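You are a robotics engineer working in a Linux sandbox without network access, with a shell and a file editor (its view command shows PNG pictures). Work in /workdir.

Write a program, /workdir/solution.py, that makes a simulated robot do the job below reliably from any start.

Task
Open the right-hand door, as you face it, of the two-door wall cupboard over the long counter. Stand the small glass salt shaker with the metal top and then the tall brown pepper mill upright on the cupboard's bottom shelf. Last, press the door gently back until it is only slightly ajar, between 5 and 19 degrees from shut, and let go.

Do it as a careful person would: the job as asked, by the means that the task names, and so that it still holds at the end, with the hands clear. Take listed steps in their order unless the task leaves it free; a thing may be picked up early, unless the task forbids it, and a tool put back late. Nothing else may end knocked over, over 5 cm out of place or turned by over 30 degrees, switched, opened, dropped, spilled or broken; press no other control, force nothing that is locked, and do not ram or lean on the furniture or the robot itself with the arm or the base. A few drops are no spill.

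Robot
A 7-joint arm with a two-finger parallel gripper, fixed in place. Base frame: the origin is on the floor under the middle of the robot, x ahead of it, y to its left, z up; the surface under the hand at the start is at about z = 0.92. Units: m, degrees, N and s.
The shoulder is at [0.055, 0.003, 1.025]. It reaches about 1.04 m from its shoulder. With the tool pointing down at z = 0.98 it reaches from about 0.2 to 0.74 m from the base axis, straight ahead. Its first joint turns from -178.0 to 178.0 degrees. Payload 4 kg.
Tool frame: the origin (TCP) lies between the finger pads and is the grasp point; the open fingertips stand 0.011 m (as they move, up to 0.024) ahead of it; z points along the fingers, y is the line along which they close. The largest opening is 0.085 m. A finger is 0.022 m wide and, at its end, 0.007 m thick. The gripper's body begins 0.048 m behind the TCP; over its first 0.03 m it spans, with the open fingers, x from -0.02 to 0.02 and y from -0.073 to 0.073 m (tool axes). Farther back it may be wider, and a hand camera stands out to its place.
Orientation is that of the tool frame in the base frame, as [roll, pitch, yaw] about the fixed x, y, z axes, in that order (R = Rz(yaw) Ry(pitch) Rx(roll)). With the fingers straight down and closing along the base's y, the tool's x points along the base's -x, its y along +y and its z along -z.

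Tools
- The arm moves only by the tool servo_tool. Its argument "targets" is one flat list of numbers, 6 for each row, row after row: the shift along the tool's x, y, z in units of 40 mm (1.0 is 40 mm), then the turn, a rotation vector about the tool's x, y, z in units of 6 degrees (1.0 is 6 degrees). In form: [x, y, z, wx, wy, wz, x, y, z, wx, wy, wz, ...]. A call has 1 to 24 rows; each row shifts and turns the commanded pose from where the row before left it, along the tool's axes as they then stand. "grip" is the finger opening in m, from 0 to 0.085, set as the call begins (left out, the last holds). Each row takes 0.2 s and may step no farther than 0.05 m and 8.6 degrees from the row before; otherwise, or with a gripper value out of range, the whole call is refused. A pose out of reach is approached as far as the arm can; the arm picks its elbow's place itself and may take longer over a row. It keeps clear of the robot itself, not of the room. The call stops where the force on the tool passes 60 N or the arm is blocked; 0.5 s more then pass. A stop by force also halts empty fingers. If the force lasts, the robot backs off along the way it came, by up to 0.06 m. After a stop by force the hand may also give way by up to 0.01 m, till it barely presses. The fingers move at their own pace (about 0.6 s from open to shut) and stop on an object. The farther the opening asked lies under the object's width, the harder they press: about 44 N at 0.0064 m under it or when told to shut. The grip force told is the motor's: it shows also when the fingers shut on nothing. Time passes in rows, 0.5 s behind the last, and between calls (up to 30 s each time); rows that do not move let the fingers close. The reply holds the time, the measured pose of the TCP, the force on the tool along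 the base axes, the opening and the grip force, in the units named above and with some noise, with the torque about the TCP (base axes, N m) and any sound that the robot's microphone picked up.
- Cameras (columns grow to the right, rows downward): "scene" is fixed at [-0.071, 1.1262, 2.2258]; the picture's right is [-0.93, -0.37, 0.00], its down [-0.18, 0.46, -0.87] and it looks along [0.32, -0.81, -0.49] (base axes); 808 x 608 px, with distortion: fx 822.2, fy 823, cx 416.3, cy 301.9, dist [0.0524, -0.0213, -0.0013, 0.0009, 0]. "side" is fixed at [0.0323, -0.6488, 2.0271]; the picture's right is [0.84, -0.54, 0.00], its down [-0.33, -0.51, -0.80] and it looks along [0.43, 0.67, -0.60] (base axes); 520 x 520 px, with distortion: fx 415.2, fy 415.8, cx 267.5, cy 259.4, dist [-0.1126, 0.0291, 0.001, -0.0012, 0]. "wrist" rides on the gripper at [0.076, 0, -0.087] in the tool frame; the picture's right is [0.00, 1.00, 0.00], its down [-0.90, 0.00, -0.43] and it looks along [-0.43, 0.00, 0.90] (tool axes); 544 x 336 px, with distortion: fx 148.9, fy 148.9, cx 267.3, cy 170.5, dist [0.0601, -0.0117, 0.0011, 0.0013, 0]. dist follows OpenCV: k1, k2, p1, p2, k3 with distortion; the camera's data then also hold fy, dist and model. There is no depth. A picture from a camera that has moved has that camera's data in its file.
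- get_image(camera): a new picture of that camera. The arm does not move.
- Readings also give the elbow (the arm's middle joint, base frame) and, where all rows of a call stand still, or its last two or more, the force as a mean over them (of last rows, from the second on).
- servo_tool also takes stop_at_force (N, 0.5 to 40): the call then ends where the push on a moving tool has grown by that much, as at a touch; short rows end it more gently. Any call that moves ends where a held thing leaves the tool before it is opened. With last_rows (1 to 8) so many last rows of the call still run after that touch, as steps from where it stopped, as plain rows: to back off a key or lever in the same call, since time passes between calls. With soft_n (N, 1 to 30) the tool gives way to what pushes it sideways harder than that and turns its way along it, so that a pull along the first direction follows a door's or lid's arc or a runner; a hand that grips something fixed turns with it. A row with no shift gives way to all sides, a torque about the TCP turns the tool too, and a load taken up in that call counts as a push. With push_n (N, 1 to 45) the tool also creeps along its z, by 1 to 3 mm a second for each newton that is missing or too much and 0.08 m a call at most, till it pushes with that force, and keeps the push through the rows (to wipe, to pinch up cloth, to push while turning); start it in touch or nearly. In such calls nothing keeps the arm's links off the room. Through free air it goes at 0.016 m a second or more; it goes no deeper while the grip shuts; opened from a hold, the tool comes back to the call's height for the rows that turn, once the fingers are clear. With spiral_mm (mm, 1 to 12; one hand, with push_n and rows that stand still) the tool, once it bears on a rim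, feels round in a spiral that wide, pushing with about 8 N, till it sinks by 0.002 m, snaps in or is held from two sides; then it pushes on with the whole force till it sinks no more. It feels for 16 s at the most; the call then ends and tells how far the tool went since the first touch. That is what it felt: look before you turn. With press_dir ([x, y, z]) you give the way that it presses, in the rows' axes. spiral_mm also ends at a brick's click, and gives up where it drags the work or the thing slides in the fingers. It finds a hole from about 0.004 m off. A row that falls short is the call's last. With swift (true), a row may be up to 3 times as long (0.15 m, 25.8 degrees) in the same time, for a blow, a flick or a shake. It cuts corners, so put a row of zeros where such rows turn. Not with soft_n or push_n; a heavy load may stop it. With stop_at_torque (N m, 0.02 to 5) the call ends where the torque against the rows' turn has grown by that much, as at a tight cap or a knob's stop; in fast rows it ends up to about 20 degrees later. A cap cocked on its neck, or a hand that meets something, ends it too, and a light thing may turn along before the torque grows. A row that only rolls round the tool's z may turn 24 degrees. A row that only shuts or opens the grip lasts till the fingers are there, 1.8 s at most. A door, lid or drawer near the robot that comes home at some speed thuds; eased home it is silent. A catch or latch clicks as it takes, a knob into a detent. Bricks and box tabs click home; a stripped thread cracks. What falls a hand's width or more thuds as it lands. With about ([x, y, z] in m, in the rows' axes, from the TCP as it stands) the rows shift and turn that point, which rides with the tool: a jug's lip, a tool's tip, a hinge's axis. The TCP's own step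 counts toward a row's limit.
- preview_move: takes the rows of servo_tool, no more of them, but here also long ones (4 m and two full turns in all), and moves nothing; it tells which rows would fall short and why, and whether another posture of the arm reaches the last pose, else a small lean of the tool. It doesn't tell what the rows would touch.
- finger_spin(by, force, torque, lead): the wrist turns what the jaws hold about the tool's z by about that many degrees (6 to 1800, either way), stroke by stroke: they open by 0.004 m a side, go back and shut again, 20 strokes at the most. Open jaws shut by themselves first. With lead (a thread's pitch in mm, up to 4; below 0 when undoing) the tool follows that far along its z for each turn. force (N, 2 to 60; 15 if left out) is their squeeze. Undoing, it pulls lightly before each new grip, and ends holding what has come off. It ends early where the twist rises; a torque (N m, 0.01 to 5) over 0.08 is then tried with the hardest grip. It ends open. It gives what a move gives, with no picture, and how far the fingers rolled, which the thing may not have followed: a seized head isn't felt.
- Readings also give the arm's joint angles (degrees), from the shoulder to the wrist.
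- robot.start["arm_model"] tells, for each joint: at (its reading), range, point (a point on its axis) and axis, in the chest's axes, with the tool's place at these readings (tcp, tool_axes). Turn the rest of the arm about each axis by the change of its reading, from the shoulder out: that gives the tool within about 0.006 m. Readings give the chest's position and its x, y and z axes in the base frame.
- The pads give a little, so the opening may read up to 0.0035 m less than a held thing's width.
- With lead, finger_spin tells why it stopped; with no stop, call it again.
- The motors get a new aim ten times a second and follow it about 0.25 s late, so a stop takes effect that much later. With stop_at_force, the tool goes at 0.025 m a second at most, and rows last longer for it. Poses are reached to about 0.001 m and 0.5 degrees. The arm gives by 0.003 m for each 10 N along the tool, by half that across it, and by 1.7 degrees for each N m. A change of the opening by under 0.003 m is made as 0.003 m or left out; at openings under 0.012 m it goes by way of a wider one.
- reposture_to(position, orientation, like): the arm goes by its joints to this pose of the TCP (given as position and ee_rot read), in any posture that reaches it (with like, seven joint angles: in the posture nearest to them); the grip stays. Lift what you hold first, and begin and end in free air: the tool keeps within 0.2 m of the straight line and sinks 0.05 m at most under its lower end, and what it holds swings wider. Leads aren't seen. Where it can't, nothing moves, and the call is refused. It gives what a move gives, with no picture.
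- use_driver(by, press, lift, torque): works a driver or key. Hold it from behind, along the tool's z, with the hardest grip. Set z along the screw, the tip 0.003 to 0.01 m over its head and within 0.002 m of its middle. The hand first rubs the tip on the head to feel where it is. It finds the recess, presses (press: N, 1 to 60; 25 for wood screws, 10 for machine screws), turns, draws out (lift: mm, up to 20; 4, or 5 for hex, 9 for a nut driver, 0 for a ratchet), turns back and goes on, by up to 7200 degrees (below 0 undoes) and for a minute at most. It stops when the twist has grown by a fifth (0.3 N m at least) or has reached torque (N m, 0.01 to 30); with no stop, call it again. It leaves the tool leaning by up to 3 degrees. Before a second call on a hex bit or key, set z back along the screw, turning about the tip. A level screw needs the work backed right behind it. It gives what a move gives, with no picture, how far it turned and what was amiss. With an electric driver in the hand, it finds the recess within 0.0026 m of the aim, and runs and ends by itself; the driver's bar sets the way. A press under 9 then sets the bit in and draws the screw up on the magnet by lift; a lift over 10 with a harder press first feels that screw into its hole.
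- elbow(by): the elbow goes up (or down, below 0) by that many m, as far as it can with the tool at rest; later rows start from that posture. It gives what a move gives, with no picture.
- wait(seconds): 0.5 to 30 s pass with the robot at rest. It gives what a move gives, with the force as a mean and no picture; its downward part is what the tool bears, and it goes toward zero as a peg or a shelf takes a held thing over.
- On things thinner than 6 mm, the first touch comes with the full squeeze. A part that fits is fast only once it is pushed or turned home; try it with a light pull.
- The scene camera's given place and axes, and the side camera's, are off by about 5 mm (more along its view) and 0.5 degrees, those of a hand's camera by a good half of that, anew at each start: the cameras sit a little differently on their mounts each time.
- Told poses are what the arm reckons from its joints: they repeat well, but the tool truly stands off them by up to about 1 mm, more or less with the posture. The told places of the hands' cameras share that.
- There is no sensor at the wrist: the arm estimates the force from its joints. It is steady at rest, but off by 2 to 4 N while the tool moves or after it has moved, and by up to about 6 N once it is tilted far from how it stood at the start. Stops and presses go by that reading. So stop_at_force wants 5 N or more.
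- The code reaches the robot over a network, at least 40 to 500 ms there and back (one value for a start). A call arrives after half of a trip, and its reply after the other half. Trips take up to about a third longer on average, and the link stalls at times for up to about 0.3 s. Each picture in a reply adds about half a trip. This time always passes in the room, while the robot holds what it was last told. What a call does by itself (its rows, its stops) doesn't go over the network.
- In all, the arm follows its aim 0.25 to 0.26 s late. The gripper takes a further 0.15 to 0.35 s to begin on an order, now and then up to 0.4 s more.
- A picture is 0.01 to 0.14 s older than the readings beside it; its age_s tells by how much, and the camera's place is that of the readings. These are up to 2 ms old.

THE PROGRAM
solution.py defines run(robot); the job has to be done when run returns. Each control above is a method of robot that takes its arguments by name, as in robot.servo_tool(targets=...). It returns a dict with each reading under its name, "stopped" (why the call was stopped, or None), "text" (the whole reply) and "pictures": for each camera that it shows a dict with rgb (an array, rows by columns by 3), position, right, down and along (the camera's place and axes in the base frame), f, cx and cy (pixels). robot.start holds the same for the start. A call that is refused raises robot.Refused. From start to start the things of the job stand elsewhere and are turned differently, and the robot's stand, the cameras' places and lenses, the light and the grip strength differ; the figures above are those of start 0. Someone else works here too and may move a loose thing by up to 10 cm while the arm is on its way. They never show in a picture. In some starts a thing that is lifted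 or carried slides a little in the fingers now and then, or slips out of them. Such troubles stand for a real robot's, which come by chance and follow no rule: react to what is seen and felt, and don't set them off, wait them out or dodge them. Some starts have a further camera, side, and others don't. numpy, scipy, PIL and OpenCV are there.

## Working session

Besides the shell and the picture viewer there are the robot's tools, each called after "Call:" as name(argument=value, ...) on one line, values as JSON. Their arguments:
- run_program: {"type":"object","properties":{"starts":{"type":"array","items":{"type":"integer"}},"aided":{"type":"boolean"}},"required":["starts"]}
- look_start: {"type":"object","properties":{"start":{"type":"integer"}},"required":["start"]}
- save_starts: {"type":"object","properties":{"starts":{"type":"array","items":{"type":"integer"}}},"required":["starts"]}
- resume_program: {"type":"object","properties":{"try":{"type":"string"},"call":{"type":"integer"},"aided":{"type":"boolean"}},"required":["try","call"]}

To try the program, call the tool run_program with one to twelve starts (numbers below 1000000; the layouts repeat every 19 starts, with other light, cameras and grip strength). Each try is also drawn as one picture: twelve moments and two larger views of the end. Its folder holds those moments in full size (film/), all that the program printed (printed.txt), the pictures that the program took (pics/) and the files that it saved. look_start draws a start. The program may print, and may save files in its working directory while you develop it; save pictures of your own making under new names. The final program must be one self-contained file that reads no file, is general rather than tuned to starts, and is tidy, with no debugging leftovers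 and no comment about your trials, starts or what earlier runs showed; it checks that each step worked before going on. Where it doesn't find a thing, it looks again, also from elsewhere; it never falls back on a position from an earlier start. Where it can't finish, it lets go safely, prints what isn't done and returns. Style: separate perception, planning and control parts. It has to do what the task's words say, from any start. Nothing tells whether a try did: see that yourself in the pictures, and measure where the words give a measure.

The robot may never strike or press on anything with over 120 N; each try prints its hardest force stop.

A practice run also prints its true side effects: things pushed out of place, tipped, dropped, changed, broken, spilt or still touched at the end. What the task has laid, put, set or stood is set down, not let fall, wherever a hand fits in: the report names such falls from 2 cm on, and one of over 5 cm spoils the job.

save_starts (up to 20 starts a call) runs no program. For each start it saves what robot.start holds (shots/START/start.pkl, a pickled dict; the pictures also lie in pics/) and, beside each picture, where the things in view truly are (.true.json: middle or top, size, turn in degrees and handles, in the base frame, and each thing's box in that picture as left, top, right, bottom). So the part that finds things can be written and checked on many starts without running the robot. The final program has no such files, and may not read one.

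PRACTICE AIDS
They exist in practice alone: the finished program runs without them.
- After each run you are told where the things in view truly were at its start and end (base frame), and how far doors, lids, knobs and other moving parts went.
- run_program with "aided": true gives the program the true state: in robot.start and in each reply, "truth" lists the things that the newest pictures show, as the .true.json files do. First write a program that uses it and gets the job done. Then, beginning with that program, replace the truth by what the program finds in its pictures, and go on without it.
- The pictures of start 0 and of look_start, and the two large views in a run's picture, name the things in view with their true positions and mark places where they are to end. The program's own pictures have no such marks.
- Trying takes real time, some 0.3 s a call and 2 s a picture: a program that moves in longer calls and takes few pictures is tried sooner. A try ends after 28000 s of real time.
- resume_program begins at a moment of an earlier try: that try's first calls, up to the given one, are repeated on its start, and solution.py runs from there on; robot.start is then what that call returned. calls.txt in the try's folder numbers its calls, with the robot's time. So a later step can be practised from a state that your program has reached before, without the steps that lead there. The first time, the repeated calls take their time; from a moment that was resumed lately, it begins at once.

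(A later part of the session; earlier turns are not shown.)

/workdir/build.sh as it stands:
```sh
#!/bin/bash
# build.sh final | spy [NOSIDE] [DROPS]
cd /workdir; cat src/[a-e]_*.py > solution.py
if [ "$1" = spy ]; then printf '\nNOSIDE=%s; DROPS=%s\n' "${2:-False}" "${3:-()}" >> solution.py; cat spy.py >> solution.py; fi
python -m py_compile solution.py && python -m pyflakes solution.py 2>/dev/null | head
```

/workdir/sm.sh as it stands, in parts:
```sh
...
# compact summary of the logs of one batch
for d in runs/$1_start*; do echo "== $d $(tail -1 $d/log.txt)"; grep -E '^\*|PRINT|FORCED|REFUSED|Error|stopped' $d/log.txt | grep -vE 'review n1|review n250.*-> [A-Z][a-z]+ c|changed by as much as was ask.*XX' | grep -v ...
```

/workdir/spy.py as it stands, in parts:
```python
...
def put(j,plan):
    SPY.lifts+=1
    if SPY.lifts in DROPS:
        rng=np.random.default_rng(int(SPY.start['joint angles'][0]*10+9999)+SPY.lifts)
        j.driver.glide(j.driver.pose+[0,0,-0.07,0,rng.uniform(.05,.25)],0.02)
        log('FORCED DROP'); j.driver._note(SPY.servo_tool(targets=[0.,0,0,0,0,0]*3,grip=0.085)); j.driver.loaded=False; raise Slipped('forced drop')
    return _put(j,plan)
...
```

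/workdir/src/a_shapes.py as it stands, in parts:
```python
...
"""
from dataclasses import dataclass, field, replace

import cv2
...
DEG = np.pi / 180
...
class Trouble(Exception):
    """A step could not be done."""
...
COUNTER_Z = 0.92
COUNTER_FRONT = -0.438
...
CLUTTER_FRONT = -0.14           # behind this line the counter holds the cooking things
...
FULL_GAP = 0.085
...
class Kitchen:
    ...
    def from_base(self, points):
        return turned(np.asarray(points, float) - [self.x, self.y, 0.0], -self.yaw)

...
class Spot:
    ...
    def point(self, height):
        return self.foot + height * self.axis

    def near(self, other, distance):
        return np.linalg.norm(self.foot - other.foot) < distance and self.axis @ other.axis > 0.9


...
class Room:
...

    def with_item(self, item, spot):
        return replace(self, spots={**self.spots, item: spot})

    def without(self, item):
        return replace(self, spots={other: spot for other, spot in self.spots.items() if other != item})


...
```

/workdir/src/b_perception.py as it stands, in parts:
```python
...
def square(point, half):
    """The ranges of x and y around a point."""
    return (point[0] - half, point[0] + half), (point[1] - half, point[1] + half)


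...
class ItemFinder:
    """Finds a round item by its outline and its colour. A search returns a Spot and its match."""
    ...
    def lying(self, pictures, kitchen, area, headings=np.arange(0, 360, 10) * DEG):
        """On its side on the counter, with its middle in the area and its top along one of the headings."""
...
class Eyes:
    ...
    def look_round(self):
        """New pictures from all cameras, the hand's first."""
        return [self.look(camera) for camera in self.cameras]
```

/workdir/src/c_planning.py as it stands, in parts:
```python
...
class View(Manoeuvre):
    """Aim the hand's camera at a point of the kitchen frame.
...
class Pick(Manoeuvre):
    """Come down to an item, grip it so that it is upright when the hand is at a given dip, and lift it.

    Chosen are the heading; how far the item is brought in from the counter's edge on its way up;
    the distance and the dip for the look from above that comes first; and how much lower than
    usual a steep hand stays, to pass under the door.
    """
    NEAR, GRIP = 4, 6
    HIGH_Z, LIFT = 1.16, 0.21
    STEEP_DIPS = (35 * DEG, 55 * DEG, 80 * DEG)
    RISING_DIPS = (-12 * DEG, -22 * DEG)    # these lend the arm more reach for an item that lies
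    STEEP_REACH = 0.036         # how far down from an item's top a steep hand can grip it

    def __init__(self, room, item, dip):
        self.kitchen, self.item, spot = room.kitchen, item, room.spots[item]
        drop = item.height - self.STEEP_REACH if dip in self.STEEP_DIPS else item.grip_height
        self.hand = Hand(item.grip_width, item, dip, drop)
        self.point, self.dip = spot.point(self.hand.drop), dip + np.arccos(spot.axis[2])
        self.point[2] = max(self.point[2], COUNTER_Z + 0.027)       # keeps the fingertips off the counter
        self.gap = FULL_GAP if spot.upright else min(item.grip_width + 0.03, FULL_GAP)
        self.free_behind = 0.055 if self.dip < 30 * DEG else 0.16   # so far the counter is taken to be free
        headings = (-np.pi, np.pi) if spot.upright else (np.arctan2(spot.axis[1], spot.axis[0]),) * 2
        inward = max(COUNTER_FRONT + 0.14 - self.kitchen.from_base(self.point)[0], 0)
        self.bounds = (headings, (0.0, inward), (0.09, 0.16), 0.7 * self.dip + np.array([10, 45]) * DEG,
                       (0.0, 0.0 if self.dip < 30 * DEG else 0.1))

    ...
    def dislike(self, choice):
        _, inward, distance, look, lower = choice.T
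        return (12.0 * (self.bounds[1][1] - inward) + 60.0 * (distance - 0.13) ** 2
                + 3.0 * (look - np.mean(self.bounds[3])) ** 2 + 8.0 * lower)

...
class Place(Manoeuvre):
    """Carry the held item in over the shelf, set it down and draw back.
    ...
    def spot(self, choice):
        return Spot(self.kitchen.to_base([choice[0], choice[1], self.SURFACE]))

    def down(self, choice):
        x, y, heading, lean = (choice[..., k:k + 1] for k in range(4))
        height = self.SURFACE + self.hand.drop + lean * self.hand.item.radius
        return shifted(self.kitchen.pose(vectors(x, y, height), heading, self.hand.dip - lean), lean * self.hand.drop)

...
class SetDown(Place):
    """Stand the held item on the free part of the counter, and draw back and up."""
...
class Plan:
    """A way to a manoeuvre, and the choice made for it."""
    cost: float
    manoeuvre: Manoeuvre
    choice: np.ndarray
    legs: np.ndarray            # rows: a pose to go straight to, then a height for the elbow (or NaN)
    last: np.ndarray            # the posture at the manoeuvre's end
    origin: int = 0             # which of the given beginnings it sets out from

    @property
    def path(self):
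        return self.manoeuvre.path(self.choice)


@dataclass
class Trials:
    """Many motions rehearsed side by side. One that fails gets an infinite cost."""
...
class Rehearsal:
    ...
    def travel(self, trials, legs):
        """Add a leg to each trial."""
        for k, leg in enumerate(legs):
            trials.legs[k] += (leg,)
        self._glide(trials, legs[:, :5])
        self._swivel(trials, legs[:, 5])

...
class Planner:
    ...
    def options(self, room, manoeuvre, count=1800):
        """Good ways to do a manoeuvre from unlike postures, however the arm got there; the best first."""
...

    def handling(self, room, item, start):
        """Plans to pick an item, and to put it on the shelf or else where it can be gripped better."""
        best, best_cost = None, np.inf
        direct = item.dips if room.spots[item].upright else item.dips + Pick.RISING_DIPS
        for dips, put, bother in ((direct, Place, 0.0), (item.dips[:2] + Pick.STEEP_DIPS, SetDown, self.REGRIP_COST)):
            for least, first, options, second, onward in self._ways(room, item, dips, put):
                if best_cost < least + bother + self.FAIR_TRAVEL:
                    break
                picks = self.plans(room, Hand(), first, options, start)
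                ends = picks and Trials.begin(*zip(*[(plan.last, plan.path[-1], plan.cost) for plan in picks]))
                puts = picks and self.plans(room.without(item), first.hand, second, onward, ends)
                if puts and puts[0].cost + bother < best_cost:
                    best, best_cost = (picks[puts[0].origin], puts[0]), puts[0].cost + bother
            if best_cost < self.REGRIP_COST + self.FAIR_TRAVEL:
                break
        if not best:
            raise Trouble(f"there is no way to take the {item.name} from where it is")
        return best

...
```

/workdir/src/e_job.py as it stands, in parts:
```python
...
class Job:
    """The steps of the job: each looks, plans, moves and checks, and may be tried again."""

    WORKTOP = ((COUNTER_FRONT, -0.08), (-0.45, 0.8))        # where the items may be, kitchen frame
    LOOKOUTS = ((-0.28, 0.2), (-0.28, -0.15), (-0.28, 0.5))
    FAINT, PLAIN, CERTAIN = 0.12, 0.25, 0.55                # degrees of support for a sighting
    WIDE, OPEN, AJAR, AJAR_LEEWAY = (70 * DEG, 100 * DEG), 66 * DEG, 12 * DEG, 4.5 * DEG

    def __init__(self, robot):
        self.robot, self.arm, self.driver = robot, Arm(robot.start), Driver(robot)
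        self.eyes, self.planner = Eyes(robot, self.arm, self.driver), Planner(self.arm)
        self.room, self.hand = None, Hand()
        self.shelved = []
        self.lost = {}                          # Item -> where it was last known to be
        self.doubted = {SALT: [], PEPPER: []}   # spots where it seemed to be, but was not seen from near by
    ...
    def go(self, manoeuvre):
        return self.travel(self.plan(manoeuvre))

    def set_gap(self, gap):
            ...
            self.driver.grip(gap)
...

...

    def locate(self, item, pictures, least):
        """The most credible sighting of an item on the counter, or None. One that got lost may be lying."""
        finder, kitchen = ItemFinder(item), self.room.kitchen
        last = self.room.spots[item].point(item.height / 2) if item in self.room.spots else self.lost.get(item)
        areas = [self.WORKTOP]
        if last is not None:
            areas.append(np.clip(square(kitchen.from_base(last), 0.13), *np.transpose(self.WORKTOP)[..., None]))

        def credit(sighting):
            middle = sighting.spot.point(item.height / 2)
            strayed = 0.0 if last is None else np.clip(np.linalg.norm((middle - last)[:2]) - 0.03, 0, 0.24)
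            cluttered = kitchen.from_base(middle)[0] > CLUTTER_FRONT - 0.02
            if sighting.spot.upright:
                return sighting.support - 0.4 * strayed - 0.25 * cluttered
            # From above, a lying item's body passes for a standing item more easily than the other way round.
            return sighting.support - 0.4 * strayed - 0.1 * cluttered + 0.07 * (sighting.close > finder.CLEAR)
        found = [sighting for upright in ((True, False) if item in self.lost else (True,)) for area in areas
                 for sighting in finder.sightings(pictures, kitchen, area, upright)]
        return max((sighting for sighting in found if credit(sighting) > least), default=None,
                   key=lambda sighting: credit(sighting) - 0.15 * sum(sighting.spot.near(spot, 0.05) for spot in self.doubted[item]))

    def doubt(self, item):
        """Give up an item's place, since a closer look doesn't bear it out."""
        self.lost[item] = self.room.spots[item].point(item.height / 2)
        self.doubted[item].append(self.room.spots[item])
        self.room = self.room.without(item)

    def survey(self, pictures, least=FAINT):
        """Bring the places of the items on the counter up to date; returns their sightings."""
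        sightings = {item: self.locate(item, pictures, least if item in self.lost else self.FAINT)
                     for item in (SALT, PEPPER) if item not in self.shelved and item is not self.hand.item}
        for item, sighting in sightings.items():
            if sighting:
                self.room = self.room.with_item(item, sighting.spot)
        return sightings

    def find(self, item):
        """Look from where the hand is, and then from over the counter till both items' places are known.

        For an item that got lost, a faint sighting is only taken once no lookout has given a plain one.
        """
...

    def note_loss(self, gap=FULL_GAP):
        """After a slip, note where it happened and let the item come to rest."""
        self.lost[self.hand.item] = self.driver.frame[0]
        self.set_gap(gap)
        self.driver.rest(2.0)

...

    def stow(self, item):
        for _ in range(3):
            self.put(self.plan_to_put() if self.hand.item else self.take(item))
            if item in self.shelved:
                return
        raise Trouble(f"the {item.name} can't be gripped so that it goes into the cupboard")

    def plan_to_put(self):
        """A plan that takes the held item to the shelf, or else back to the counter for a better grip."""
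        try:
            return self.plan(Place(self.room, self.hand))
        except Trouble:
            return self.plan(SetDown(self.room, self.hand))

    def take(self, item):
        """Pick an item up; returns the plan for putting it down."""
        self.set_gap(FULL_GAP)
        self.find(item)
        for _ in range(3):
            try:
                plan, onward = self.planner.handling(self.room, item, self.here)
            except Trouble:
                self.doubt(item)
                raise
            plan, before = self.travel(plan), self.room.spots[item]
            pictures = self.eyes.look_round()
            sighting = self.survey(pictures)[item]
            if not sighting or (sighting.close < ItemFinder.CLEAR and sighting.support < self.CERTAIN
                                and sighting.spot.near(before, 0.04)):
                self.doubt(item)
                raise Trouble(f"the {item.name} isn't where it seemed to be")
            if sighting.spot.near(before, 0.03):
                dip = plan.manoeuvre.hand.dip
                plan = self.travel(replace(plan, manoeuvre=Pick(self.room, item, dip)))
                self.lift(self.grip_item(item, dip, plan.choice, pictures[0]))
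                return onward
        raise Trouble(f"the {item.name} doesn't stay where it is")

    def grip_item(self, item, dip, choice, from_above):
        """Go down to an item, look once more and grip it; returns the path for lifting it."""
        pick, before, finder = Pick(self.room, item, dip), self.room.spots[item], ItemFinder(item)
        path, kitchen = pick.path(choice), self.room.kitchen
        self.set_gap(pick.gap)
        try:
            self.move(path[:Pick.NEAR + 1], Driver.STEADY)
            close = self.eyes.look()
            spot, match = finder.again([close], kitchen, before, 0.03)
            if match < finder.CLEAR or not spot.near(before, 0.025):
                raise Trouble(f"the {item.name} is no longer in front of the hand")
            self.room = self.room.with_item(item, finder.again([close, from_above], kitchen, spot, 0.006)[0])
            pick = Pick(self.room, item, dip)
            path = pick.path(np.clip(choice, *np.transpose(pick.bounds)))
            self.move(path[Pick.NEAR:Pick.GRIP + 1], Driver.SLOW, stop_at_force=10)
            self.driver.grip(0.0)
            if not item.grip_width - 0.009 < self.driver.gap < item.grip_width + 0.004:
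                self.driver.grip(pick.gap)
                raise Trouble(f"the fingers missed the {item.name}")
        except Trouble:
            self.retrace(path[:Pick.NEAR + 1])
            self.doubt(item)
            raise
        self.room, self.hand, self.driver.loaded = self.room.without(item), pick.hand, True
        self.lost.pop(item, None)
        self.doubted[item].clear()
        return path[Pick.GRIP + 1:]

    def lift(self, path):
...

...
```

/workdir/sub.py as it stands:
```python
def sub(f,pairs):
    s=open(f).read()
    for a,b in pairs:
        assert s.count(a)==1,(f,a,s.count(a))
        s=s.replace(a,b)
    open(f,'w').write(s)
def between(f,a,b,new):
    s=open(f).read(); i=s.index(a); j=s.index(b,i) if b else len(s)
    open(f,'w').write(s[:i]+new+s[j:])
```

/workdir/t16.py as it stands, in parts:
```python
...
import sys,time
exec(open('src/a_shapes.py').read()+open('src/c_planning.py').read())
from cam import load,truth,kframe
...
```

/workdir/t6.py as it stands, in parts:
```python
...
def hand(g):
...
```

Call:
run_program(starts=[66,69,71,76,77,78,80,82], aided=true)

```text
start 66: the program ran to its end; ended at 392 s after 127 calls; force stops 0; side effects: salt was dropped, not set down; picture: runs/015_start66/film.png
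truly, at the start (base frame, m): right pantry cupboard door middle [0.677, -0.349, 1.818], turned to 0.0 degrees (shut 0.0, open 108.0); salt shaker middle [0.261, -0.421, 0.964], turned -141.0 degrees; pepper mill middle [0.395, -0.614, 1.01], turned -150.0 degrees; pepper top middle [0.572, 0.028, 0.944], turned -90.0 degrees; hollowed pepper middle [0.615, 0.135, 0.964], turned -90.0 degrees; kitchen scale tare button middle [0.541, -0.263, 0.939], slid to -0.0 (shut 0.0, open 0.002); hollowed pepper middle [0.68, 0.035, 0.961], turned -53.0 degrees; kitchen scale middle [0.625, -0.205, 0.929], turned -88.0 degrees; top prep unit drawer middle [0.559, 0.007, 0.786], slid to 0.0 (shut 0.0, open 0.595); serving spoon middle [0.66, -0.072, 0.931], turned 2.0 degrees; baking sheet middle [0.728, 0.132, 0.932], turned -90.0 degrees; hollowed pepper middle [0.76, 0.14, 0.963], turned -16.0 degrees
truly, at the end (base frame, m): right pantry cupboard door middle [0.636, -0.352, 1.818], turned to 11.9 degrees (shut 0.0, open 108.0); pepper mill middle [0.751, -0.354, 1.568], turned -136.0 degrees
truly, parts that move: right pantry cupboard door turns from 0 (shut) to 108 (open) degrees: 0 at the start, 0 to 81.1 on the way, 11.9 at the end; kitchen scale tare button slides from 0 (shut) to 2 (open) mm: -0 at the start, -0 to -0 on the way, -0 at the end; top prep unit drawer slides from 0 (shut) to 595 (open) mm: 0 at the start, 0 to 0 on the way, 0 at the end; left pantry cupboard door turns from 0 (shut) to 108 (open) degrees: 0 at the start, 0 to 0 on the way, 0 at the end; left pot cupboard door turns from 0 (shut) to 108 (open) degrees: 0 at the start, 0 to 0 on the way, 0 at the end; second prep unit drawer slides from 0 (shut) to 595 (open) mm: 0 at the start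, 0 to 0 on the way, 0 at the end; dial turns from 0 (shut) to 355 (open) degrees: 0 at the start, 0 to 0 on the way, 0 at the end
Trouble: forced drop.
Trouble: the item slipped out of the fingers.
Trouble: forced drop.
Done: both are on the shelf and the door is ajar.

start 69: the program ran to its end; ended at 393 s after 124 calls; force stops 0; side effects: mill was dropped, not set down; salt was dropped, not set down; picture: runs/015_start69/film.png
truly, at the start (base frame, m): right pantry cupboard door middle [0.727, 0.301, 1.818], turned to 0.0 degrees (shut 0.0, open 108.0); salt shaker middle [0.34, 0.475, 0.964], turned -1.0 degrees; pepper mill middle [0.516, 0.249, 1.01], turned 160.0 degrees; trivet middle [0.65, -0.05, 0.929], turned -82.0 degrees; stoneware mixing bowl middle [0.69, 0.2, 0.977], turned -90.0 degrees; measuring jug middle [0.65, -0.25, 0.992], turned -104.0 degrees
truly, at the end (base frame, m): right pantry cupboard door middle [0.684, 0.298, 1.818], turned to 12.4 degrees (shut 0.0, open 108.0); salt shaker middle [0.786, 0.326, 1.522], turned 166.0 degrees; pepper mill middle [0.794, 0.228, 1.568], turned 10.0 degrees
truly, parts that move: right pantry cupboard door turns from 0 (shut) to 108 (open) degrees: 0 at the start, 0 to 100.5 on the way, 12.4 at the end; dial turns from 0 (shut) to 355 (open) degrees: 0 at the start, 0 to 0 on the way, 0 at the end; kitchen scale tare button slides from 0 (shut) to 2 (open) mm: -0 at the start, -0 to -0 on the way, -0 at the end; left pantry cupboard door turns from 0 (shut) to 108 (open) degrees: 0 at the start, 0 to 0 on the way, 0 at the end; top prep unit drawer slides from 0 (shut) to 595 (open) mm: 0 at the start, 0 to 0 on the way, 0 at the end
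Trouble: forced drop.
Trouble: forced drop.
Done: both are on the shelf and the door is ajar.

start 71: the program ran to its end; ended at 259 s after 70 calls; force stops 0; side effects: salt tipped; salt was dropped, not set down; salt shaker was let fall 16 cm into its place; picture: runs/015_start71/film.png
truly, at the start (base frame, m): right pantry cupboard door middle [0.627, 0.001, 1.818], turned to 0.0 degrees (shut 0.0, open 108.0); salt shaker middle [0.223, -0.01, 0.964], turned 97.0 degrees; pepper mill middle [0.265, -0.131, 1.01], turned 5.0 degrees; kitchen scale tare button middle [0.491, 0.087, 0.939], slid to -0.0 (shut 0.0, open 0.002); stoneware mixing bowl middle [0.59, -0.1, 0.977], turned -90.0 degrees; kitchen scale middle [0.575, 0.145, 0.929], turned -88.0 degrees; trivet middle [0.55, -0.35, 0.929], turned -82.0 degrees; serving spoon middle [0.61, 0.278, 0.931], turned 2.0 degrees; pepper top middle [0.522, 0.378, 0.944], turned -90.0 degrees
truly, at the end (base frame, m): right pantry cupboard door middle [0.42, -0.224, 1.818], turned to 99.8 degrees (shut 0.0, open 108.0); salt shaker middle [0.263, -0.06, 0.939], turned 155.0 degrees; pepper mill middle [0.26, -0.142, 1.01], turned 9.0 degrees; kitchen scale tare button middle [0.491, 0.087, 0.939], slid to -0.0 (shut 0.0, open 0.002); kitchen scale middle [0.575, 0.145, 0.929], turned -88.0 degrees; stoneware mixing bowl middle [0.59, -0.1, 0.977], turned -90.0 degrees
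truly, parts that move: right pantry cupboard door turns from 0 (shut) to 108 (open) degrees: 0 at the start, 0 to 99.8 on the way, 99.8 at the end; kitchen scale tare button slides from 0 (shut) to 2 (open) mm: -0 at the start, -0 to -0 on the way, -0 at the end; dial turns from 0 (shut) to 355 (open) degrees: 0 at the start, 0 to 0 on the way, 0 at the end; left pantry cupboard door turns from 0 (shut) to 108 (open) degrees: 0 at the start, 0 to 0 on the way, 0 at the end
Trouble: there is no way to take the salt shaker from where it is.
Trouble: forced drop.
Trouble: there is no way to take the salt shaker from where it is.
Trouble: there is no way to take the salt shaker from where it is.
Trouble: there is no way to take the salt shaker from where it is.
Trouble: there is no way to take the salt shaker from where it is.
Trouble: there is no way to take the salt shaker from where it is.
Trouble: there is no way to take the salt shaker from where it is.
Stopped, as there is no way to take the salt shaker from where it is. Not done: stand the salt shaker on the shelf; stand the pepper mill on the shelf; press the door back till it is ajar.

start 76: the program ran to its end; ended at 516 s after 137 calls; force stops 0; side effects: salt tipped; salt was dropped, not set down; salt shaker was let fall 16 cm into its place; picture: runs/015_start76/film.png
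truly, at the start (base frame, m): right pantry cupboard door middle [0.727, -0.099, 1.818], turned to 0.0 degrees (shut 0.0, open 108.0); salt shaker middle [0.493, -0.118, 0.964], turned -49.0 degrees; pepper mill middle [0.324, -0.163, 1.01], turned -75.0 degrees; kitchen scale tare button middle [0.591, -0.013, 0.939], slid to -0.0 (shut 0.0, open 0.002); kitchen scale middle [0.675, 0.045, 0.929], turned -88.0 degrees; stoneware mixing bowl middle [0.69, -0.2, 0.977], turned -90.0 degrees
truly, at the end (base frame, m): right pantry cupboard door middle [0.519, -0.298, 1.818], turned to 92.3 degrees (shut 0.0, open 108.0); salt shaker middle [0.521, -0.197, 0.938], turned 25.0 degrees; pepper mill middle [0.324, -0.163, 1.01], turned -75.0 degrees; stoneware mixing bowl middle [0.654, -0.193, 0.977], turned -82.0 degrees; kitchen scale tare button middle [0.591, -0.013, 0.939], slid to -0.0 (shut 0.0, open 0.002); trivet middle [0.65, -0.45, 0.929], turned -82.0 degrees
truly, parts that move: right pantry cupboard door turns from 0 (shut) to 108 (open) degrees: 0 at the start, 0 to 92.3 on the way, 92.3 at the end; kitchen scale tare button slides from 0 (shut) to 2 (open) mm: -0 at the start, -0 to -0 on the way, -0 at the end; left pantry cupboard door turns from 0 (shut) to 108 (open) degrees: 0 at the start, 0 to 0 on the way, 0 at the end; dial turns from 0 (shut) to 355 (open) degrees: 0 at the start, 0 to 0 on the way, 0 at the end
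Trouble: forced drop.
Trouble: the fingers missed the salt shaker.
Trouble: the fingers missed the salt shaker.
Trouble: the salt shaker doesn't stay where it is.
Trouble: the salt shaker doesn't stay where it is.
Trouble: the salt shaker doesn't stay where it is.
Trouble: the salt shaker doesn't stay where it is.
Trouble: the salt shaker doesn't stay where it is.
Stopped, as the salt shaker doesn't stay where it is. Not done: stand the salt shaker on the shelf; stand the pepper mill on the shelf; press the door back till it is ajar.

start 77: the program ran to its end; ended at 165 s after 46 calls; force stops 0; side effects: salt tipped; salt was dropped, not set down; salt shaker was let fall 15 cm into its place; picture: runs/015_start77/film.png
truly, at the start (base frame, m): right pantry cupboard door middle [0.727, 0.101, 1.818], turned to 0.0 degrees (shut 0.0, open 108.0); salt shaker middle [0.372, 0.076, 0.964], turned 103.0 degrees; pepper mill middle [0.518, -0.065, 1.01], turned 76.0 degrees; stoneware mixing bowl middle [0.69, 0.0, 0.977], turned -90.0 degrees; trivet middle [0.65, -0.25, 0.929], turned -82.0 degrees; kitchen scale tare button middle [0.591, 0.187, 0.939], slid to -0.0 (shut 0.0, open 0.002); dial middle [0.825, -0.18, 0.968], turned to 0.0 degrees (shut 0.0, open 355.0); measuring jug middle [0.65, -0.45, 0.992], turned -104.0 degrees; kitchen timer middle [0.825, -0.18, 0.937], turned -105.0 degrees
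truly, at the end (base frame, m): right pantry cupboard door middle [0.52, -0.121, 1.818], turned to 98.9 degrees (shut 0.0, open 108.0); salt shaker middle [0.44, -0.004, 0.939], turned -9.0 degrees; pepper mill middle [0.518, -0.065, 1.01], turned 76.0 degrees; kitchen scale tare button middle [0.591, 0.187, 0.939], slid to -0.0 (shut 0.0, open 0.002); stoneware mixing bowl middle [0.69, 0.0, 0.977], turned -90.0 degrees; kitchen scale middle [0.675, 0.245, 0.929], turned -88.0 degrees; trivet middle [0.65, -0.25, 0.929], turned -82.0 degrees
truly, parts that move: right pantry cupboard door turns from 0 (shut) to 108 (open) degrees: 0 at the start, 0 to 98.9 on the way, 98.9 at the end; kitchen scale tare button slides from 0 (shut) to 2 (open) mm: -0 at the start, -0 to -0 on the way, -0 at the end; dial turns from 0 (shut) to 355 (open) degrees: 0 at the start, 0 to 0 on the way, 0 at the end; left pantry cupboard door turns from 0 (shut) to 108 (open) degrees: 0 at the start, 0 to 0 on the way, 0 at the end
Trouble: forced drop.
Trouble: there is no way to take the salt shaker from where it is.
Trouble: there is no way to take the salt shaker from where it is.
Trouble: there is no way to take the salt shaker from where it is.
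Trouble: there is no way to take the salt shaker from where it is.
Trouble: there is no way to take the salt shaker from where it is.
Trouble: there is no way to take the salt shaker from where it is.
Trouble: there is no way to take the salt shaker from where it is.
Stopped, as there is no way to take the salt shaker from where it is. Not done: stand the salt shaker on the shelf; stand the pepper mill on the shelf; press the door back till it is ajar.

start 78: the program ran to its end; ended at 780 s after 184 calls; force stops 0; side effects: mill tipped; mill was dropped, not set down; salt was dropped, not set down; picture: runs/015_start78/film.png
truly, at the start (base frame, m): right pantry cupboard door middle [0.727, 0.101, 1.818], turned to 0.0 degrees (shut 0.0, open 108.0); salt shaker middle [0.45, 0.102, 0.964], turned -72.0 degrees; pepper mill middle [0.469, -0.156, 1.01], turned -174.0 degrees; kitchen scale tare button middle [0.591, 0.187, 0.939], slid to -0.0 (shut 0.0, open 0.002); stoneware mixing bowl middle [0.69, 0.0, 0.977], turned -90.0 degrees; kitchen scale middle [0.675, 0.245, 0.929], turned -88.0 degrees; trivet middle [0.65, -0.25, 0.929], turned -82.0 degrees; dial middle [0.825, -0.18, 0.968], turned to 0.0 degrees (shut 0.0, open 355.0)
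truly, at the end (base frame, m): right pantry cupboard door middle [0.52, -0.123, 1.818], turned to 99.7 degrees (shut 0.0, open 108.0); salt shaker middle [0.809, 0.219, 1.522], turned 10.0 degrees; pepper mill middle [0.528, -0.121, 0.973], turned 161.0 degrees; trivet middle [0.65, -0.25, 0.929], turned -82.0 degrees; stoneware mixing bowl middle [0.69, 0.0, 0.977], turned -90.0 degrees; measuring jug middle [0.65, -0.45, 0.992], turned -104.0 degrees; dial middle [0.825, -0.18, 0.968], turned to 0.0 degrees (shut 0.0, open 355.0); kitchen timer middle [0.825, -0.18, 0.937], turned -105.0 degrees; kitchen scale tare button middle [0.591, 0.187, 0.939], slid to -0.0 (shut 0.0, open 0.002)
truly, parts that move: right pantry cupboard door turns from 0 (shut) to 108 (open) degrees: 0 at the start, 0 to 99.7 on the way, 99.7 at the end; kitchen scale tare button slides from 0 (shut) to 2 (open) mm: -0 at the start, -0 to -0 on the way, -0 at the end; dial turns from 0 (shut) to 355 (open) degrees: 0 at the start, 0 to 0 on the way, 0 at the end; left pantry cupboard door turns from 0 (shut) to 108 (open) degrees: 0 at the start, 0 to 0 on the way, 0 at the end
Trouble: forced drop.
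Trouble: forced drop.
Trouble: the pepper mill isn't where it seemed to be.
Trouble: the pepper mill doesn't stay where it is.
Trouble: the pepper mill is no longer in front of the hand.
Trouble: the pepper mill doesn't stay where it is.
Trouble: the pepper mill doesn't stay where it is.
Trouble: the pepper mill doesn't stay where it is.
Trouble: the pepper mill doesn't stay where it is.
Stopped, as the pepper mill doesn't stay where it is. Not done: stand the pepper mill on the shelf; press the door back till it is ajar.

start 80: the program ran to its end; ended at 458 s after 155 calls; force stops 0; side effects: salt was dropped, not set down; mill was dropped, not set down; picture: runs/015_start80/film.png
truly, at the start (base frame, m): right pantry cupboard door middle [0.677, 0.051, 1.818], turned to 0.0 degrees (shut 0.0, open 108.0); salt shaker middle [0.372, 0.289, 0.964], turned -80.0 degrees; pepper mill middle [0.271, -0.044, 1.01], turned 48.0 degrees; kitchen scale tare button middle [0.541, 0.137, 0.939], slid to -0.0 (shut 0.0, open 0.002); kitchen scale middle [0.625, 0.195, 0.929], turned -88.0 degrees; stoneware mixing bowl middle [0.64, -0.05, 0.977], turned -90.0 degrees; serving spoon middle [0.66, 0.328, 0.931], turned 2.0 degrees; pepper top middle [0.572, 0.428, 0.944], turned -90.0 degrees; hollowed pepper middle [0.68, 0.435, 0.961], turned -53.0 degrees; lid middle [0.91, -0.01, 1.051], turned -98.0 degrees; lid middle [0.918, 0.15, 1.014], turned -86.0 degrees
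truly, at the end (base frame, m): right pantry cupboard door middle [0.639, 0.049, 1.818], turned to 10.8 degrees (shut 0.0, open 108.0); salt shaker middle [0.779, 0.169, 1.522], turned -2.0 degrees; pepper mill middle [0.776, 0.037, 1.568], turned -130.0 degrees
truly, parts that move: right pantry cupboard door turns from 0 (shut) to 108 (open) degrees: 0 at the start, 0 to 99.8 on the way, 10.8 at the end; kitchen scale tare button slides from 0 (shut) to 2 (open) mm: -0 at the start, -0 to -0 on the way, -0 at the end; left pantry cupboard door turns from 0 (shut) to 108 (open) degrees: 0 at the start, 0 to 0 on the way, 0 at the end; second prep unit drawer slides from 0 (shut) to 595 (open) mm: 0 at the start, 0 to 0 on the way, 0 at the end; dial turns from 0 (shut) to 355 (open) degrees: 0 at the start, 0 to 0 on the way, 0 at the end; left pot cupboard door turns from 0 (shut) to 108 (open) degrees: 0 at the start, 0 to 0 on the way, 0 at the end
Trouble: the item slipped out of the fingers.
Trouble: forced drop.
Trouble: forced drop.
Trouble: the item slipped out of the fingers.
Trouble: the item slipped out of the fingers.
Done: both are on the shelf and the door is ajar.

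start 82: the program ran to its end; ended at 408 s after 120 calls; force stops 0; side effects: mill was dropped, not set down; salt was dropped, not set down; picture: runs/015_start82/film.png
truly, at the start (base frame, m): right pantry cupboard door middle [0.727, 0.101, 1.818], turned to 0.0 degrees (shut 0.0, open 108.0); salt shaker middle [0.307, 0.052, 0.964], turned 99.0 degrees; pepper mill middle [0.401, -0.083, 1.01], turned -67.0 degrees; kitchen scale tare button middle [0.591, 0.187, 0.939], slid to -0.0 (shut 0.0, open 0.002); stoneware mixing bowl middle [0.69, 0.0, 0.977], turned -90.0 degrees; kitchen scale middle [0.675, 0.245, 0.929], turned -88.0 degrees; trivet middle [0.65, -0.25, 0.929], turned -82.0 degrees; dial middle [0.825, -0.18, 0.968], turned to 0.0 degrees (shut 0.0, open 355.0)
truly, at the end (base frame, m): right pantry cupboard door middle [0.686, 0.098, 1.818], turned to 11.7 degrees (shut 0.0, open 108.0); salt shaker middle [0.807, 0.223, 1.522], turned -135.0 degrees; pepper mill middle [0.788, 0.102, 1.568], turned 67.0 degrees
truly, parts that move: right pantry cupboard door turns from 0 (shut) to 108 (open) degrees: 0 at the start, 0 to 99.6 on the way, 11.7 at the end; kitchen scale tare button slides from 0 (shut) to 2 (open) mm: -0 at the start, -0 to -0 on the way, -0 at the end; dial turns from 0 (shut) to 355 (open) degrees: 0 at the start, 0 to 0 on the way, 0 at the end; left pantry cupboard door turns from 0 (shut) to 108 (open) degrees: 0 at the start, 0 to 0 on the way, 0 at the end; left pot cupboard door turns from 0 (shut) to 108 (open) degrees: 0 at the start, 0 to 0 on the way, 0 at the end
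Trouble: forced drop.
Trouble: forced drop.
Done: both are on the shelf and the door is ajar.
```

```bash
cd /workdir && for s in 71 ; do echo == $s; grep -E '^\*|PRINT|FORCED' runs/015_start$s/log.txt | grep -vE 'review' | sed -E 's/np\.float64//g' | cut -c1-150 | head -24; done; for s in 76 78; do echo == $s;  grep -E '^\*|PRINT|FORCED|grip_item' runs/015_start$s/log.txt | grep -vE 'review|locate.*pepp.*up.*, 0\)|pic ' | sed -E 's/np\.float64//g; s/ [0-9.]+s$//' | awk -v n=$([ $s = 76 ] && echo 1 || echo 2) '/FORCED/{f++} f>=n' | cut -c1-130 | head -26; done
```

```text
== 71
* kitchen ('err', array([11.6,  3.4,  0.2])) m0.53 3.5s
* kitchen ('err', array([10.3,  1. ,  0.1])) m1.20 6.3s
* locate sup0.57 close0.69 salt [ 0.222 -0.011  0.964] up true ([0.223, -0.01, 0.964], 0) 1.2s
* locate sup1.03 close0.88 pepp [ 0.263 -0.131  1.01 ] up true ([0.265, -0.131, 1.01], 0) 1.3s
* plan Pull c3.7 L5 E1 [ 1.731  0.103 -0.784 -0.487] 9.6s
* refined ('err', array([-0. ,  1.5,  0. ])) m0.34 1.2s
* plan Pull c0.5 L1 E0 [ 1.745  0.208 -0.759 -0.488] 5.0s
* door 100.3 m0.23 n2 true 99.8 0.0s
* locate sup0.17 close0.00 salt [ 0.277 -0.129  0.964] up true ([0.223, -0.01, 0.964], 0) 1.6s
* locate sup0.26 close0.00 pepp [ 0.278 -0.135  1.01 ] up true ([0.265, -0.131, 1.01], 0) 1.2s
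PRINT Trouble: there is no way to take the salt shaker from where it is.
* locate salt shaker NONE ([0.223, -0.01, 0.964], 0) 12.6s
* locate sup0.26 close0.00 pepp [ 0.278 -0.135  1.01 ] up true ([0.265, -0.131, 1.01], 0) 1.7s
* plan View c3.7 L3 E1 [0.043 0.989 0.319] 19.6s
* locate salt shaker NONE ([0.223, -0.01, 0.964], 0) 11.1s
* locate sup0.82 close0.86 pepp [ 0.267 -0.129  1.01 ] up true ([0.265, -0.131, 1.01], 0) 1.0s
* plan View c0.6 L1 E0 [0.57  0.953 0.326] 1.2s
* locate salt shaker NONE ([0.223, -0.01, 0.964], 0) 23.5s
* locate sup0.76 close0.80 pepp [ 0.265 -0.13   1.01 ] up true ([0.265, -0.131, 1.01], 0) 1.8s
* plan View c0.6 L1 E0 [-0.346  0.946  0.335] 1.8s
* locate sup0.32 close0.62 salt [ 0.225 -0.008  0.964] up true ([0.223, -0.01, 0.964], 0) 19.1s
* locate sup0.83 close0.87 pepp [ 0.269 -0.128  1.01 ] up true ([0.265, -0.131, 1.01], 0) 2.3s
* handling dip 80 Pick c2.1 L1 E0 [1.013 0.095 0.14  1.24  0.001] | SetDown c5.4 L2 E0 [-0.257  0.448  1.677  0.   ] 28.7s
* locate sup0.32 close0.62 salt [ 0.223 -0.009  0.964] up true ([0.223, -0.01, 0.964], 0) 12.9s
== 76
FORCED DROP
PRINT Trouble: forced drop.
* locate salt shaker NONE ([0.526, -0.196, 0.939], 93)
* plan View c1.4 L2 E0 [0.417 0.981 0.331]
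* locate sup0.68 close0.61 salt [ 0.529 -0.195  0.938] lie-69 true ([0.526, -0.196, 0.939], 93)
* handling dip 3 Pick c5.9 L2 E0 [-1.206  0.     0.132  1.436  0.046] | Place c10.9 L2 E0 [0.087 0.317 0.222 0.   ]
* locate sup0.68 close0.74 salt [ 0.528 -0.196  0.938] lie-73 true ([0.526, -0.196, 0.939], 93)
  47 servo t143 grip_item r9  [0.5342, -0.2094, 1.0119] F [3.0, 0.3, 5.3] g 0.0744 3.2 [-47  38 -40  67  18  85 -62]  
* again m0.46 salt [ 0.527 -0.197  0.938] lie-75 true ([0.526, -0.196, 0.939], 93)
* again m0.59 salt [ 0.527 -0.196  0.938] lie-73 true ([0.526, -0.196, 0.939], 93)
  49 servo t146 grip_item r10 {'stop_at_force': 10} [0.5306, -0.2035, 0.9473] F [1.6, -1.4, 5.7] g 0.0744 0.9 [-47  41 -38  75  19
  50 servo t153 grip_item r4 {'grip': 0.0} [0.5316, -0.2048, 0.9497] F [3.1, -3.3, 7.7] g 0.0707 29.9 [-47  41 -38  74  18  76 -64
  51 servo t155 grip_item r4 {'grip': 0.07} [0.5325, -0.2052, 0.9516] F [1.7, -1.3, 5.2] g 0.0723 1.0 [-47  41 -38  74  18  76 -64
PRINT Trouble: the fingers missed the salt shaker.
* locate sup0.51 close0.57 salt [ 0.516 -0.199  0.938] lie-74 true ([0.517, -0.198, 0.938], 93)
* handling dip 3 Pick c4.5 L1 E0 [-1.3    0.     0.139  1.464  0.049] | Place c9.6 L2 E0 [0.086 0.314 0.162 0.   ]
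* locate sup0.56 close0.71 salt [ 0.518 -0.198  0.938] lie-78 true ([0.517, -0.198, 0.938], 93)
  61 servo t192 grip_item r9  [0.5233, -0.2131, 1.0131] F [4.0, -1.9, 6.9] g 0.0728 2.7 [-47  36 -37  70  15  83 -65]  
* again m0.48 salt [ 0.519 -0.199  0.938] lie-82 true ([0.517, -0.198, 0.938], 93)
* again m0.58 salt [ 0.518 -0.198  0.938] lie-80 true ([0.517, -0.198, 0.938], 93)
  63 servo t195 grip_item r10 {'stop_at_force': 10} [0.5217, -0.2069, 0.9505] F [2.4, -0.9, 8.8] g 0.0749 2.8 [-47  38 -36  77  16
  64 servo t201 grip_item r4 {'grip': 0.0} [0.5237, -0.2069, 0.953] F [5.2, -1.5, 11.5] g 0.0715 20.1 [-48  38 -36  78  16  72 -68
  65 servo t204 grip_item r4 {'grip': 0.07} [0.526, -0.2069, 0.9561] F [3.7, -0.8, 7.4] g 0.0728 4.0 [-48  38 -36  78  16  72 -67]
PRINT Trouble: the fingers missed the salt shaker.
* locate sup0.29 close0.59 salt [ 0.52  -0.179  0.964] up true ([0.521, -0.197, 0.938], 93)
* handling dip 8 Pick c2.9 L2 E0 [0.63  0.    0.143 0.608 0.   ] | Place c6.5 L1 E0 [0.084 0.317 0.219 0.   ]
== 78
FORCED DROP
PRINT Trouble: forced drop.
* locate pepper mill NONE ([0.528, -0.121, 0.973], 71)
* plan View c0.8 L2 E0 [0.155 0.965 0.334]
* locate pepper mill NONE ([0.528, -0.121, 0.973], 71)
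* plan View c0.4 L1 E0 [0.178 0.957 0.336]
* locate pepper mill NONE ([0.528, -0.121, 0.973], 71)
* plan View c0.5 L1 E0 [0.147 0.96  0.335]
* locate sup0.36 close0.66 pepp [ 0.497 -0.139  1.01 ] up true ([0.528, -0.121, 0.973], 71)
* handling dip -3 Pick c2.2 L1 E1 [0.536 0.    0.093 0.421 0.   ] | Place c5.6 L2 E0 [ 0.1    0.16  -0.039  0.   ]
* locate sup0.26 close-0.05 pepp [ 0.544 -0.173  0.945] lie3 true ([0.528, -0.121, 0.973], 71)
* handling dip -22 Pick c5.7 L2 E0 [0.052 0.    0.154 1.025 0.044] | Place c15.8 L3 E0 [ 0.072  0.189 -0.055  0.004]
* locate sup0.26 close0.23 pepp [ 0.544 -0.172  0.945] lie3 true ([0.528, -0.121, 0.973], 71)
PRINT Trouble: the pepper mill isn't where it seemed to be.
* locate sup0.27 close0.21 pepp [ 0.545 -0.173  0.945] lie3 true ([0.528, -0.121, 0.973], 71)
* handling dip -22 Pick c5.1 L1 E0 [0.046 0.    0.134 1.025 0.043] | Place c15.4 L3 E0 [ 0.068  0.219 -0.021  0.   ]
* locate sup0.14 close0.44 pepp [ 0.512 -0.126  0.945] lie-149 true ([0.528, -0.121, 0.973], 71)
* handling dip 35 Pick c5.8 L5 E0 [-2.598  0.     0.147  2.105  0.   ] | SetDown c15.1 L5 E0 [-0.282  0.129 -0.888  0.   ]
* locate sup0.27 close0.57 pepp [ 0.475 -0.151  1.01 ] up true ([0.528, -0.121, 0.973], 71)
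* handling dip -3 Pick c4.0 L4 E1 [0.567 0.    0.15  0.414 0.   ] | Place c7.5 L2 E0 [0.1   0.206 0.235 0.   ]
* locate sup0.28 close0.58 pepp [ 0.504 -0.135  1.01 ] up true ([0.528, -0.121, 0.973], 71)
PRINT Trouble: the pepper mill doesn't stay where it is.
* locate sup0.29 close0.59 pepp [ 0.495 -0.14   1.01 ] up true ([0.528, -0.121, 0.973], 71)
* handling dip -3 Pick c1.5 L1 E1 [0.549 0.    0.128 0.599 0.   ] | Place c5.1 L2 E0 [0.099 0.141 0.089 0.   ]
* locate sup0.26 close0.56 pepp [ 0.487 -0.146  1.01 ] up true ([0.528, -0.121, 0.973], 71)
  120 servo t424 grip_item r13  [0.4341, -0.1776, 1.0063] F [0.1, 0.9, 3.2] g 0.0851 0.0 [ 60 -93  97 126  -6  26 103]  
```

```bash
cd /workdir && for f in runs/01[0-5]*/log.txt; do grep -E 'left the tool|locate|again|FORCED' $f | awk -v f=$f '/left the tool/{print f,$4,$6,$7,$8,$9; n=2; next} n>0 && /locate/{s=$0; sub(/.*true/,"",s); sub(/.*NONE/,"",s); if(n==2)print "    ",$0; n--}' | cut -c1-120; done
```

```text
runs/010_start53/log.txt grip_item [0.3615, 0.2026, 1.091] F
     * locate sup0.63 close0.50 salt [0.391 0.26  0.938] lie56 true ([0.394, 0.263, 0.939], 93) 3.0s
runs/010_start53/log.txt grip_item [0.3966, 0.2686, 1.1391] F
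     * locate sup0.84 close0.73 salt [0.331 0.203 0.938] lie46 true ([0.336, 0.208, 0.939], 93) 3.2s
runs/013_start66/log.txt lift [0.37, -0.4196, 1.1829] F
     * locate sup0.56 close0.47 salt [ 0.587 -0.462  0.938] lie-95 true ([0.315, -0.382, 0.939], 93) 18.7s
runs/013_start70/log.txt lift [0.5608, 0.074, 1.0451] F
     * locate sup0.63 close0.03 salt [0.581 0.066 0.964] up true ([0.561, 0.077, 0.964], 0) 8.9s
runs/014_start66/log.txt lift [0.371, -0.4194, 1.1548] F
     * locate sup0.49 close0.02 salt [ 0.38  -0.424  0.964] up true ([0.367, -0.419, 0.964], 0) 7.0s
runs/014_start66/log.txt lift [0.3303, -0.4177, 1.0168] F
     * locate sup0.90 close0.61 salt [ 0.326 -0.425  0.938] lie17 true ([0.319, -0.426, 0.939], 93) 12.9s
runs/015_start66/log.txt travel [0.4117, -0.2507, 1.1983] F
     * locate sup0.70 close0.68 salt [ 0.435 -0.208  0.938] lie-93 true ([0.436, -0.211, 0.939], 93) 28.4s
runs/015_start80/log.txt lift [0.3727, 0.2889, 1.0526] F
     * locate sup0.44 close0.11 salt [0.374 0.29  0.964] up true ([0.376, 0.29, 0.964], 0) 22.0s
runs/015_start80/log.txt travel [0.4118, -0.032, 1.2704] F
     * locate sup0.48 close0.00 pepp [ 0.271 -0.012  0.945] lie167 true ([0.27, -0.012, 0.944], 93) 17.2s
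runs/015_start80/log.txt lift [0.2971, -0.0129, 1.0098] F
     * locate sup1.05 close0.83 pepp [ 0.277 -0.011  0.945] lie169 true ([0.277, -0.012, 0.944], 92) 5.1s
```

```bash
cd /workdir && cat > ed.py <<'E'
from sub import *
f='src/c_planning.py'
sub(f,[("""    Chosen are the heading; how far the item is brought in from the counter's edge on its way up;
""","""    Chosen are the heading; how far the item is brought towards the middle of the free counter on its way up;
"""),
("        inward = max(COUNTER_FRONT + 0.14 - self.kitchen.from_base(self.point)[0], 0)\n        self.bounds = (headings, (0.0, inward),",
 "        self.inward = (COUNTER_FRONT + CLUTTER_FRONT) / 2 - 0.01 - self.kitchen.from_base(self.point)[0]\n        self.bounds = (headings, sorted((0.0, self.inward)),"),
("12.0 * (self.bounds[1][1] - inward)","12.0 * np.abs(self.inward - inward)"),
('''    def handling(self, room, item, start):
        """Plans to pick an item, and to put it on the shelf or else where it can be gripped better."""
''','''    def handling(self, room, item, start, aside=False):
        """Plans to pick an item, and to put it on the shelf or else aside, where it can be gripped better."""
'''),
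("""        for dips, put, bother in ((direct, Place, 0.0), (item.dips[:2] + Pick.STEEP_DIPS, SetDown, self.REGRIP_COST)):
""","""        kinds = ((() if aside else direct, Place, 0.0), (item.dips[:2] + Pick.STEEP_DIPS, SetDown, self.REGRIP_COST))
        for dips, put, bother in kinds:
""")])
f='src/e_job.py'
between(f,"    def locate(self, item, pictures, least):","    def note_loss(",'''    def locate(self, item, pictures, least):
        """The most credible sighting of an item on the counter, or None. One that got lost may be lying."""
        finder, kitchen, known = ItemFinder(item), self.room.kitchen, self.room.spots.get(item)
        last = known.point(item.height / 2) if known else self.lost.get(item)
        areas = [self.WORKTOP]
        if last is not None:
            areas.append(np.clip(square(kitchen.from_base(last), 0.13), *np.transpose(self.WORKTOP)[..., None]))

        def credit(sighting):
            middle = sighting.spot.point(item.height / 2)
            strayed = 0.0 if last is None else np.clip(np.linalg.norm((middle - last)[:2]) - 0.03, 0, 0.24)
            cluttered = kitchen.from_base(middle)[0] > CLUTTER_FRONT - 0.02
            if sighting.spot.upright:
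                return sighting.support - 0.4 * strayed - 0.25 * cluttered
            # From above, a lying item's body passes for a standing item more easily than the other way round.
            return sighting.support - 0.4 * strayed - 0.1 * cluttered + 0.07 * (sighting.close > finder.CLEAR)

        def rank(sighting):
            return credit(sighting) - 0.15 * sum(sighting.spot.near(spot, 0.05) for spot in self.doubted[item])
        found = [sighting for upright in ((True, False) if item in self.lost else (True,)) for area in areas
                 for sighting in finder.sightings(pictures, kitchen, area, upright)
                 if credit(sighting) > least or known and sighting.spot.near(known, self.SAME_PLACE)]
        return max(found, key=rank, default=None)

    def doubt(self, item):
        """Give up an item's place, since a closer look doesn't bear it out."""
        self.lost[item] = self.room.spots[item].point(item.height / 2)
        self.doubted[item].append(self.room.spots[item])
        self.room = self.room.without(item)

    def survey(self, pictures, least=PLAIN):
        """Bring the places of the items on the counter up to date; returns their sightings."""
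        sightings = {item: self.locate(item, pictures, least)
                     for item in (SALT, PEPPER) if item not in self.shelved and item is not self.hand.item}
        for item, sighting in sightings.items():
            known = self.room.spots.get(item)
            # The fixed cameras alone are too rough to mend a known place by a little.
            if sighting and (sighting.close > ItemFinder.CLEAR or not known or not sighting.spot.near(known, self.SAME_PLACE)):
                self.room = self.room.with_item(item, sighting.spot)
        return sightings

    def find(self, item):
        """Look from where the hand is, and then from over the counter till both items' places are known.

        A faint sighting is only taken once no lookout has given a plain one.
        """
        lookouts = list(self.LOOKOUTS)
        if item in self.lost:
            lookouts.insert(0, np.clip(self.room.kitchen.from_base(self.lost[item])[:2], (-0.38, -0.3), (-0.2, 0.6)))
        self.survey(self.eyes.look_round())
        for least, lookout in product((self.PLAIN, self.FAINT), lookouts):
            if len(self.room.spots) == 2:
                return
            view = View(self.room, (*lookout, COUNTER_Z), (-130 * DEG, 130 * DEG), (35 * DEG, 75 * DEG), (0.29, 0.38))
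            if self.planner.options(self.room, view):
                self.go(view)
                self.survey(self.eyes.look_round(), least)
        if item not in self.room.spots:
            raise Trouble(f"the {item.name} isn't seen")

''')
between(f,"    def stow(self, item):","    def grip_item(",'''    def stow(self, item):
        for _ in range(4):
            self.put(self.plan_to_put(item) if self.hand.item else self.take(item))
            if item in self.shelved:
                return
        raise Trouble(f"the {item.name} can't be gripped so that it goes into the cupboard")

    def plan_to_put(self, due):
        """A plan that takes the held item to the shelf if it is due there and can get there, else back to the counter."""
        if self.hand.item is due:
            with suppress(Trouble):
                return self.plan(Place(self.room, self.hand))
        return self.plan(SetDown(self.room, self.hand))

    def take(self, item, aside=False):
        """Pick an item up, or first the other if it is in the way; returns the plan for putting it down."""
        self.set_gap(FULL_GAP)
        self.find(item)
        for _ in range(3):
            try:
                plan, onward = self.planner.handling(self.room, item, self.here, aside)
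            except Trouble:
                if item is SALT and self.room.crowded:
                    return self.take(PEPPER, aside=True)
                self.doubt(item)
                raise
            plan, before = self.travel(plan), self.room.spots[item]
            pictures = self.eyes.look_round()
            sighting = self.survey(pictures)[item]
            if not self.room.spots[item].near(before, 0.03):
                continue
            if not sighting or (sighting.close < ItemFinder.CLEAR and sighting.support < self.CERTAIN):
                self.doubt(item)
                raise Trouble(f"the {item.name} isn't where it seemed to be")
            dip = plan.manoeuvre.hand.dip
            plan = self.travel(replace(plan, manoeuvre=Pick(self.room, item, dip)))
            self.lift(self.grip_item(item, dip, plan.choice, pictures[0]))
            return onward
        raise Trouble(f"the {item.name} doesn't stay where it is")

''')
sub(f,[("    WIDE, OPEN, AJAR,","    SAME_PLACE = 0.035                                      # how far off the fixed cameras may be\n    WIDE, OPEN, AJAR,")])
f='src/a_shapes.py'
sub(f,[("from dataclasses import dataclass, field, replace\n","from contextlib import suppress\nfrom dataclasses import dataclass, field, replace\nfrom itertools import product\n"),
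('''    def with_item(self, item, spot):''','''    @property
    def crowded(self):
        """Whether the items are near enough to be in each other's way."""
        middles = [spot.point(item.height / 2) for item, spot in self.spots.items()]
        return len(middles) == 2 and np.linalg.norm(middles[0] - middles[1]) < 0.2

    def with_item(self, item, spot):''')])
sub('spy.py',[("    SPY.lifts+=1\n    if SPY.lifts in DROPS:","    SPY.lifts+=1\n    if SPY.lifts in DROPS:")])
E
python ed.py; ./build.sh spy 2 "(1,)"; grep -n "onward" src/e_job.py
```

```text
267:                plan, onward = self.planner.handling(self.room, item, self.here, aside)
284:            return onward
```

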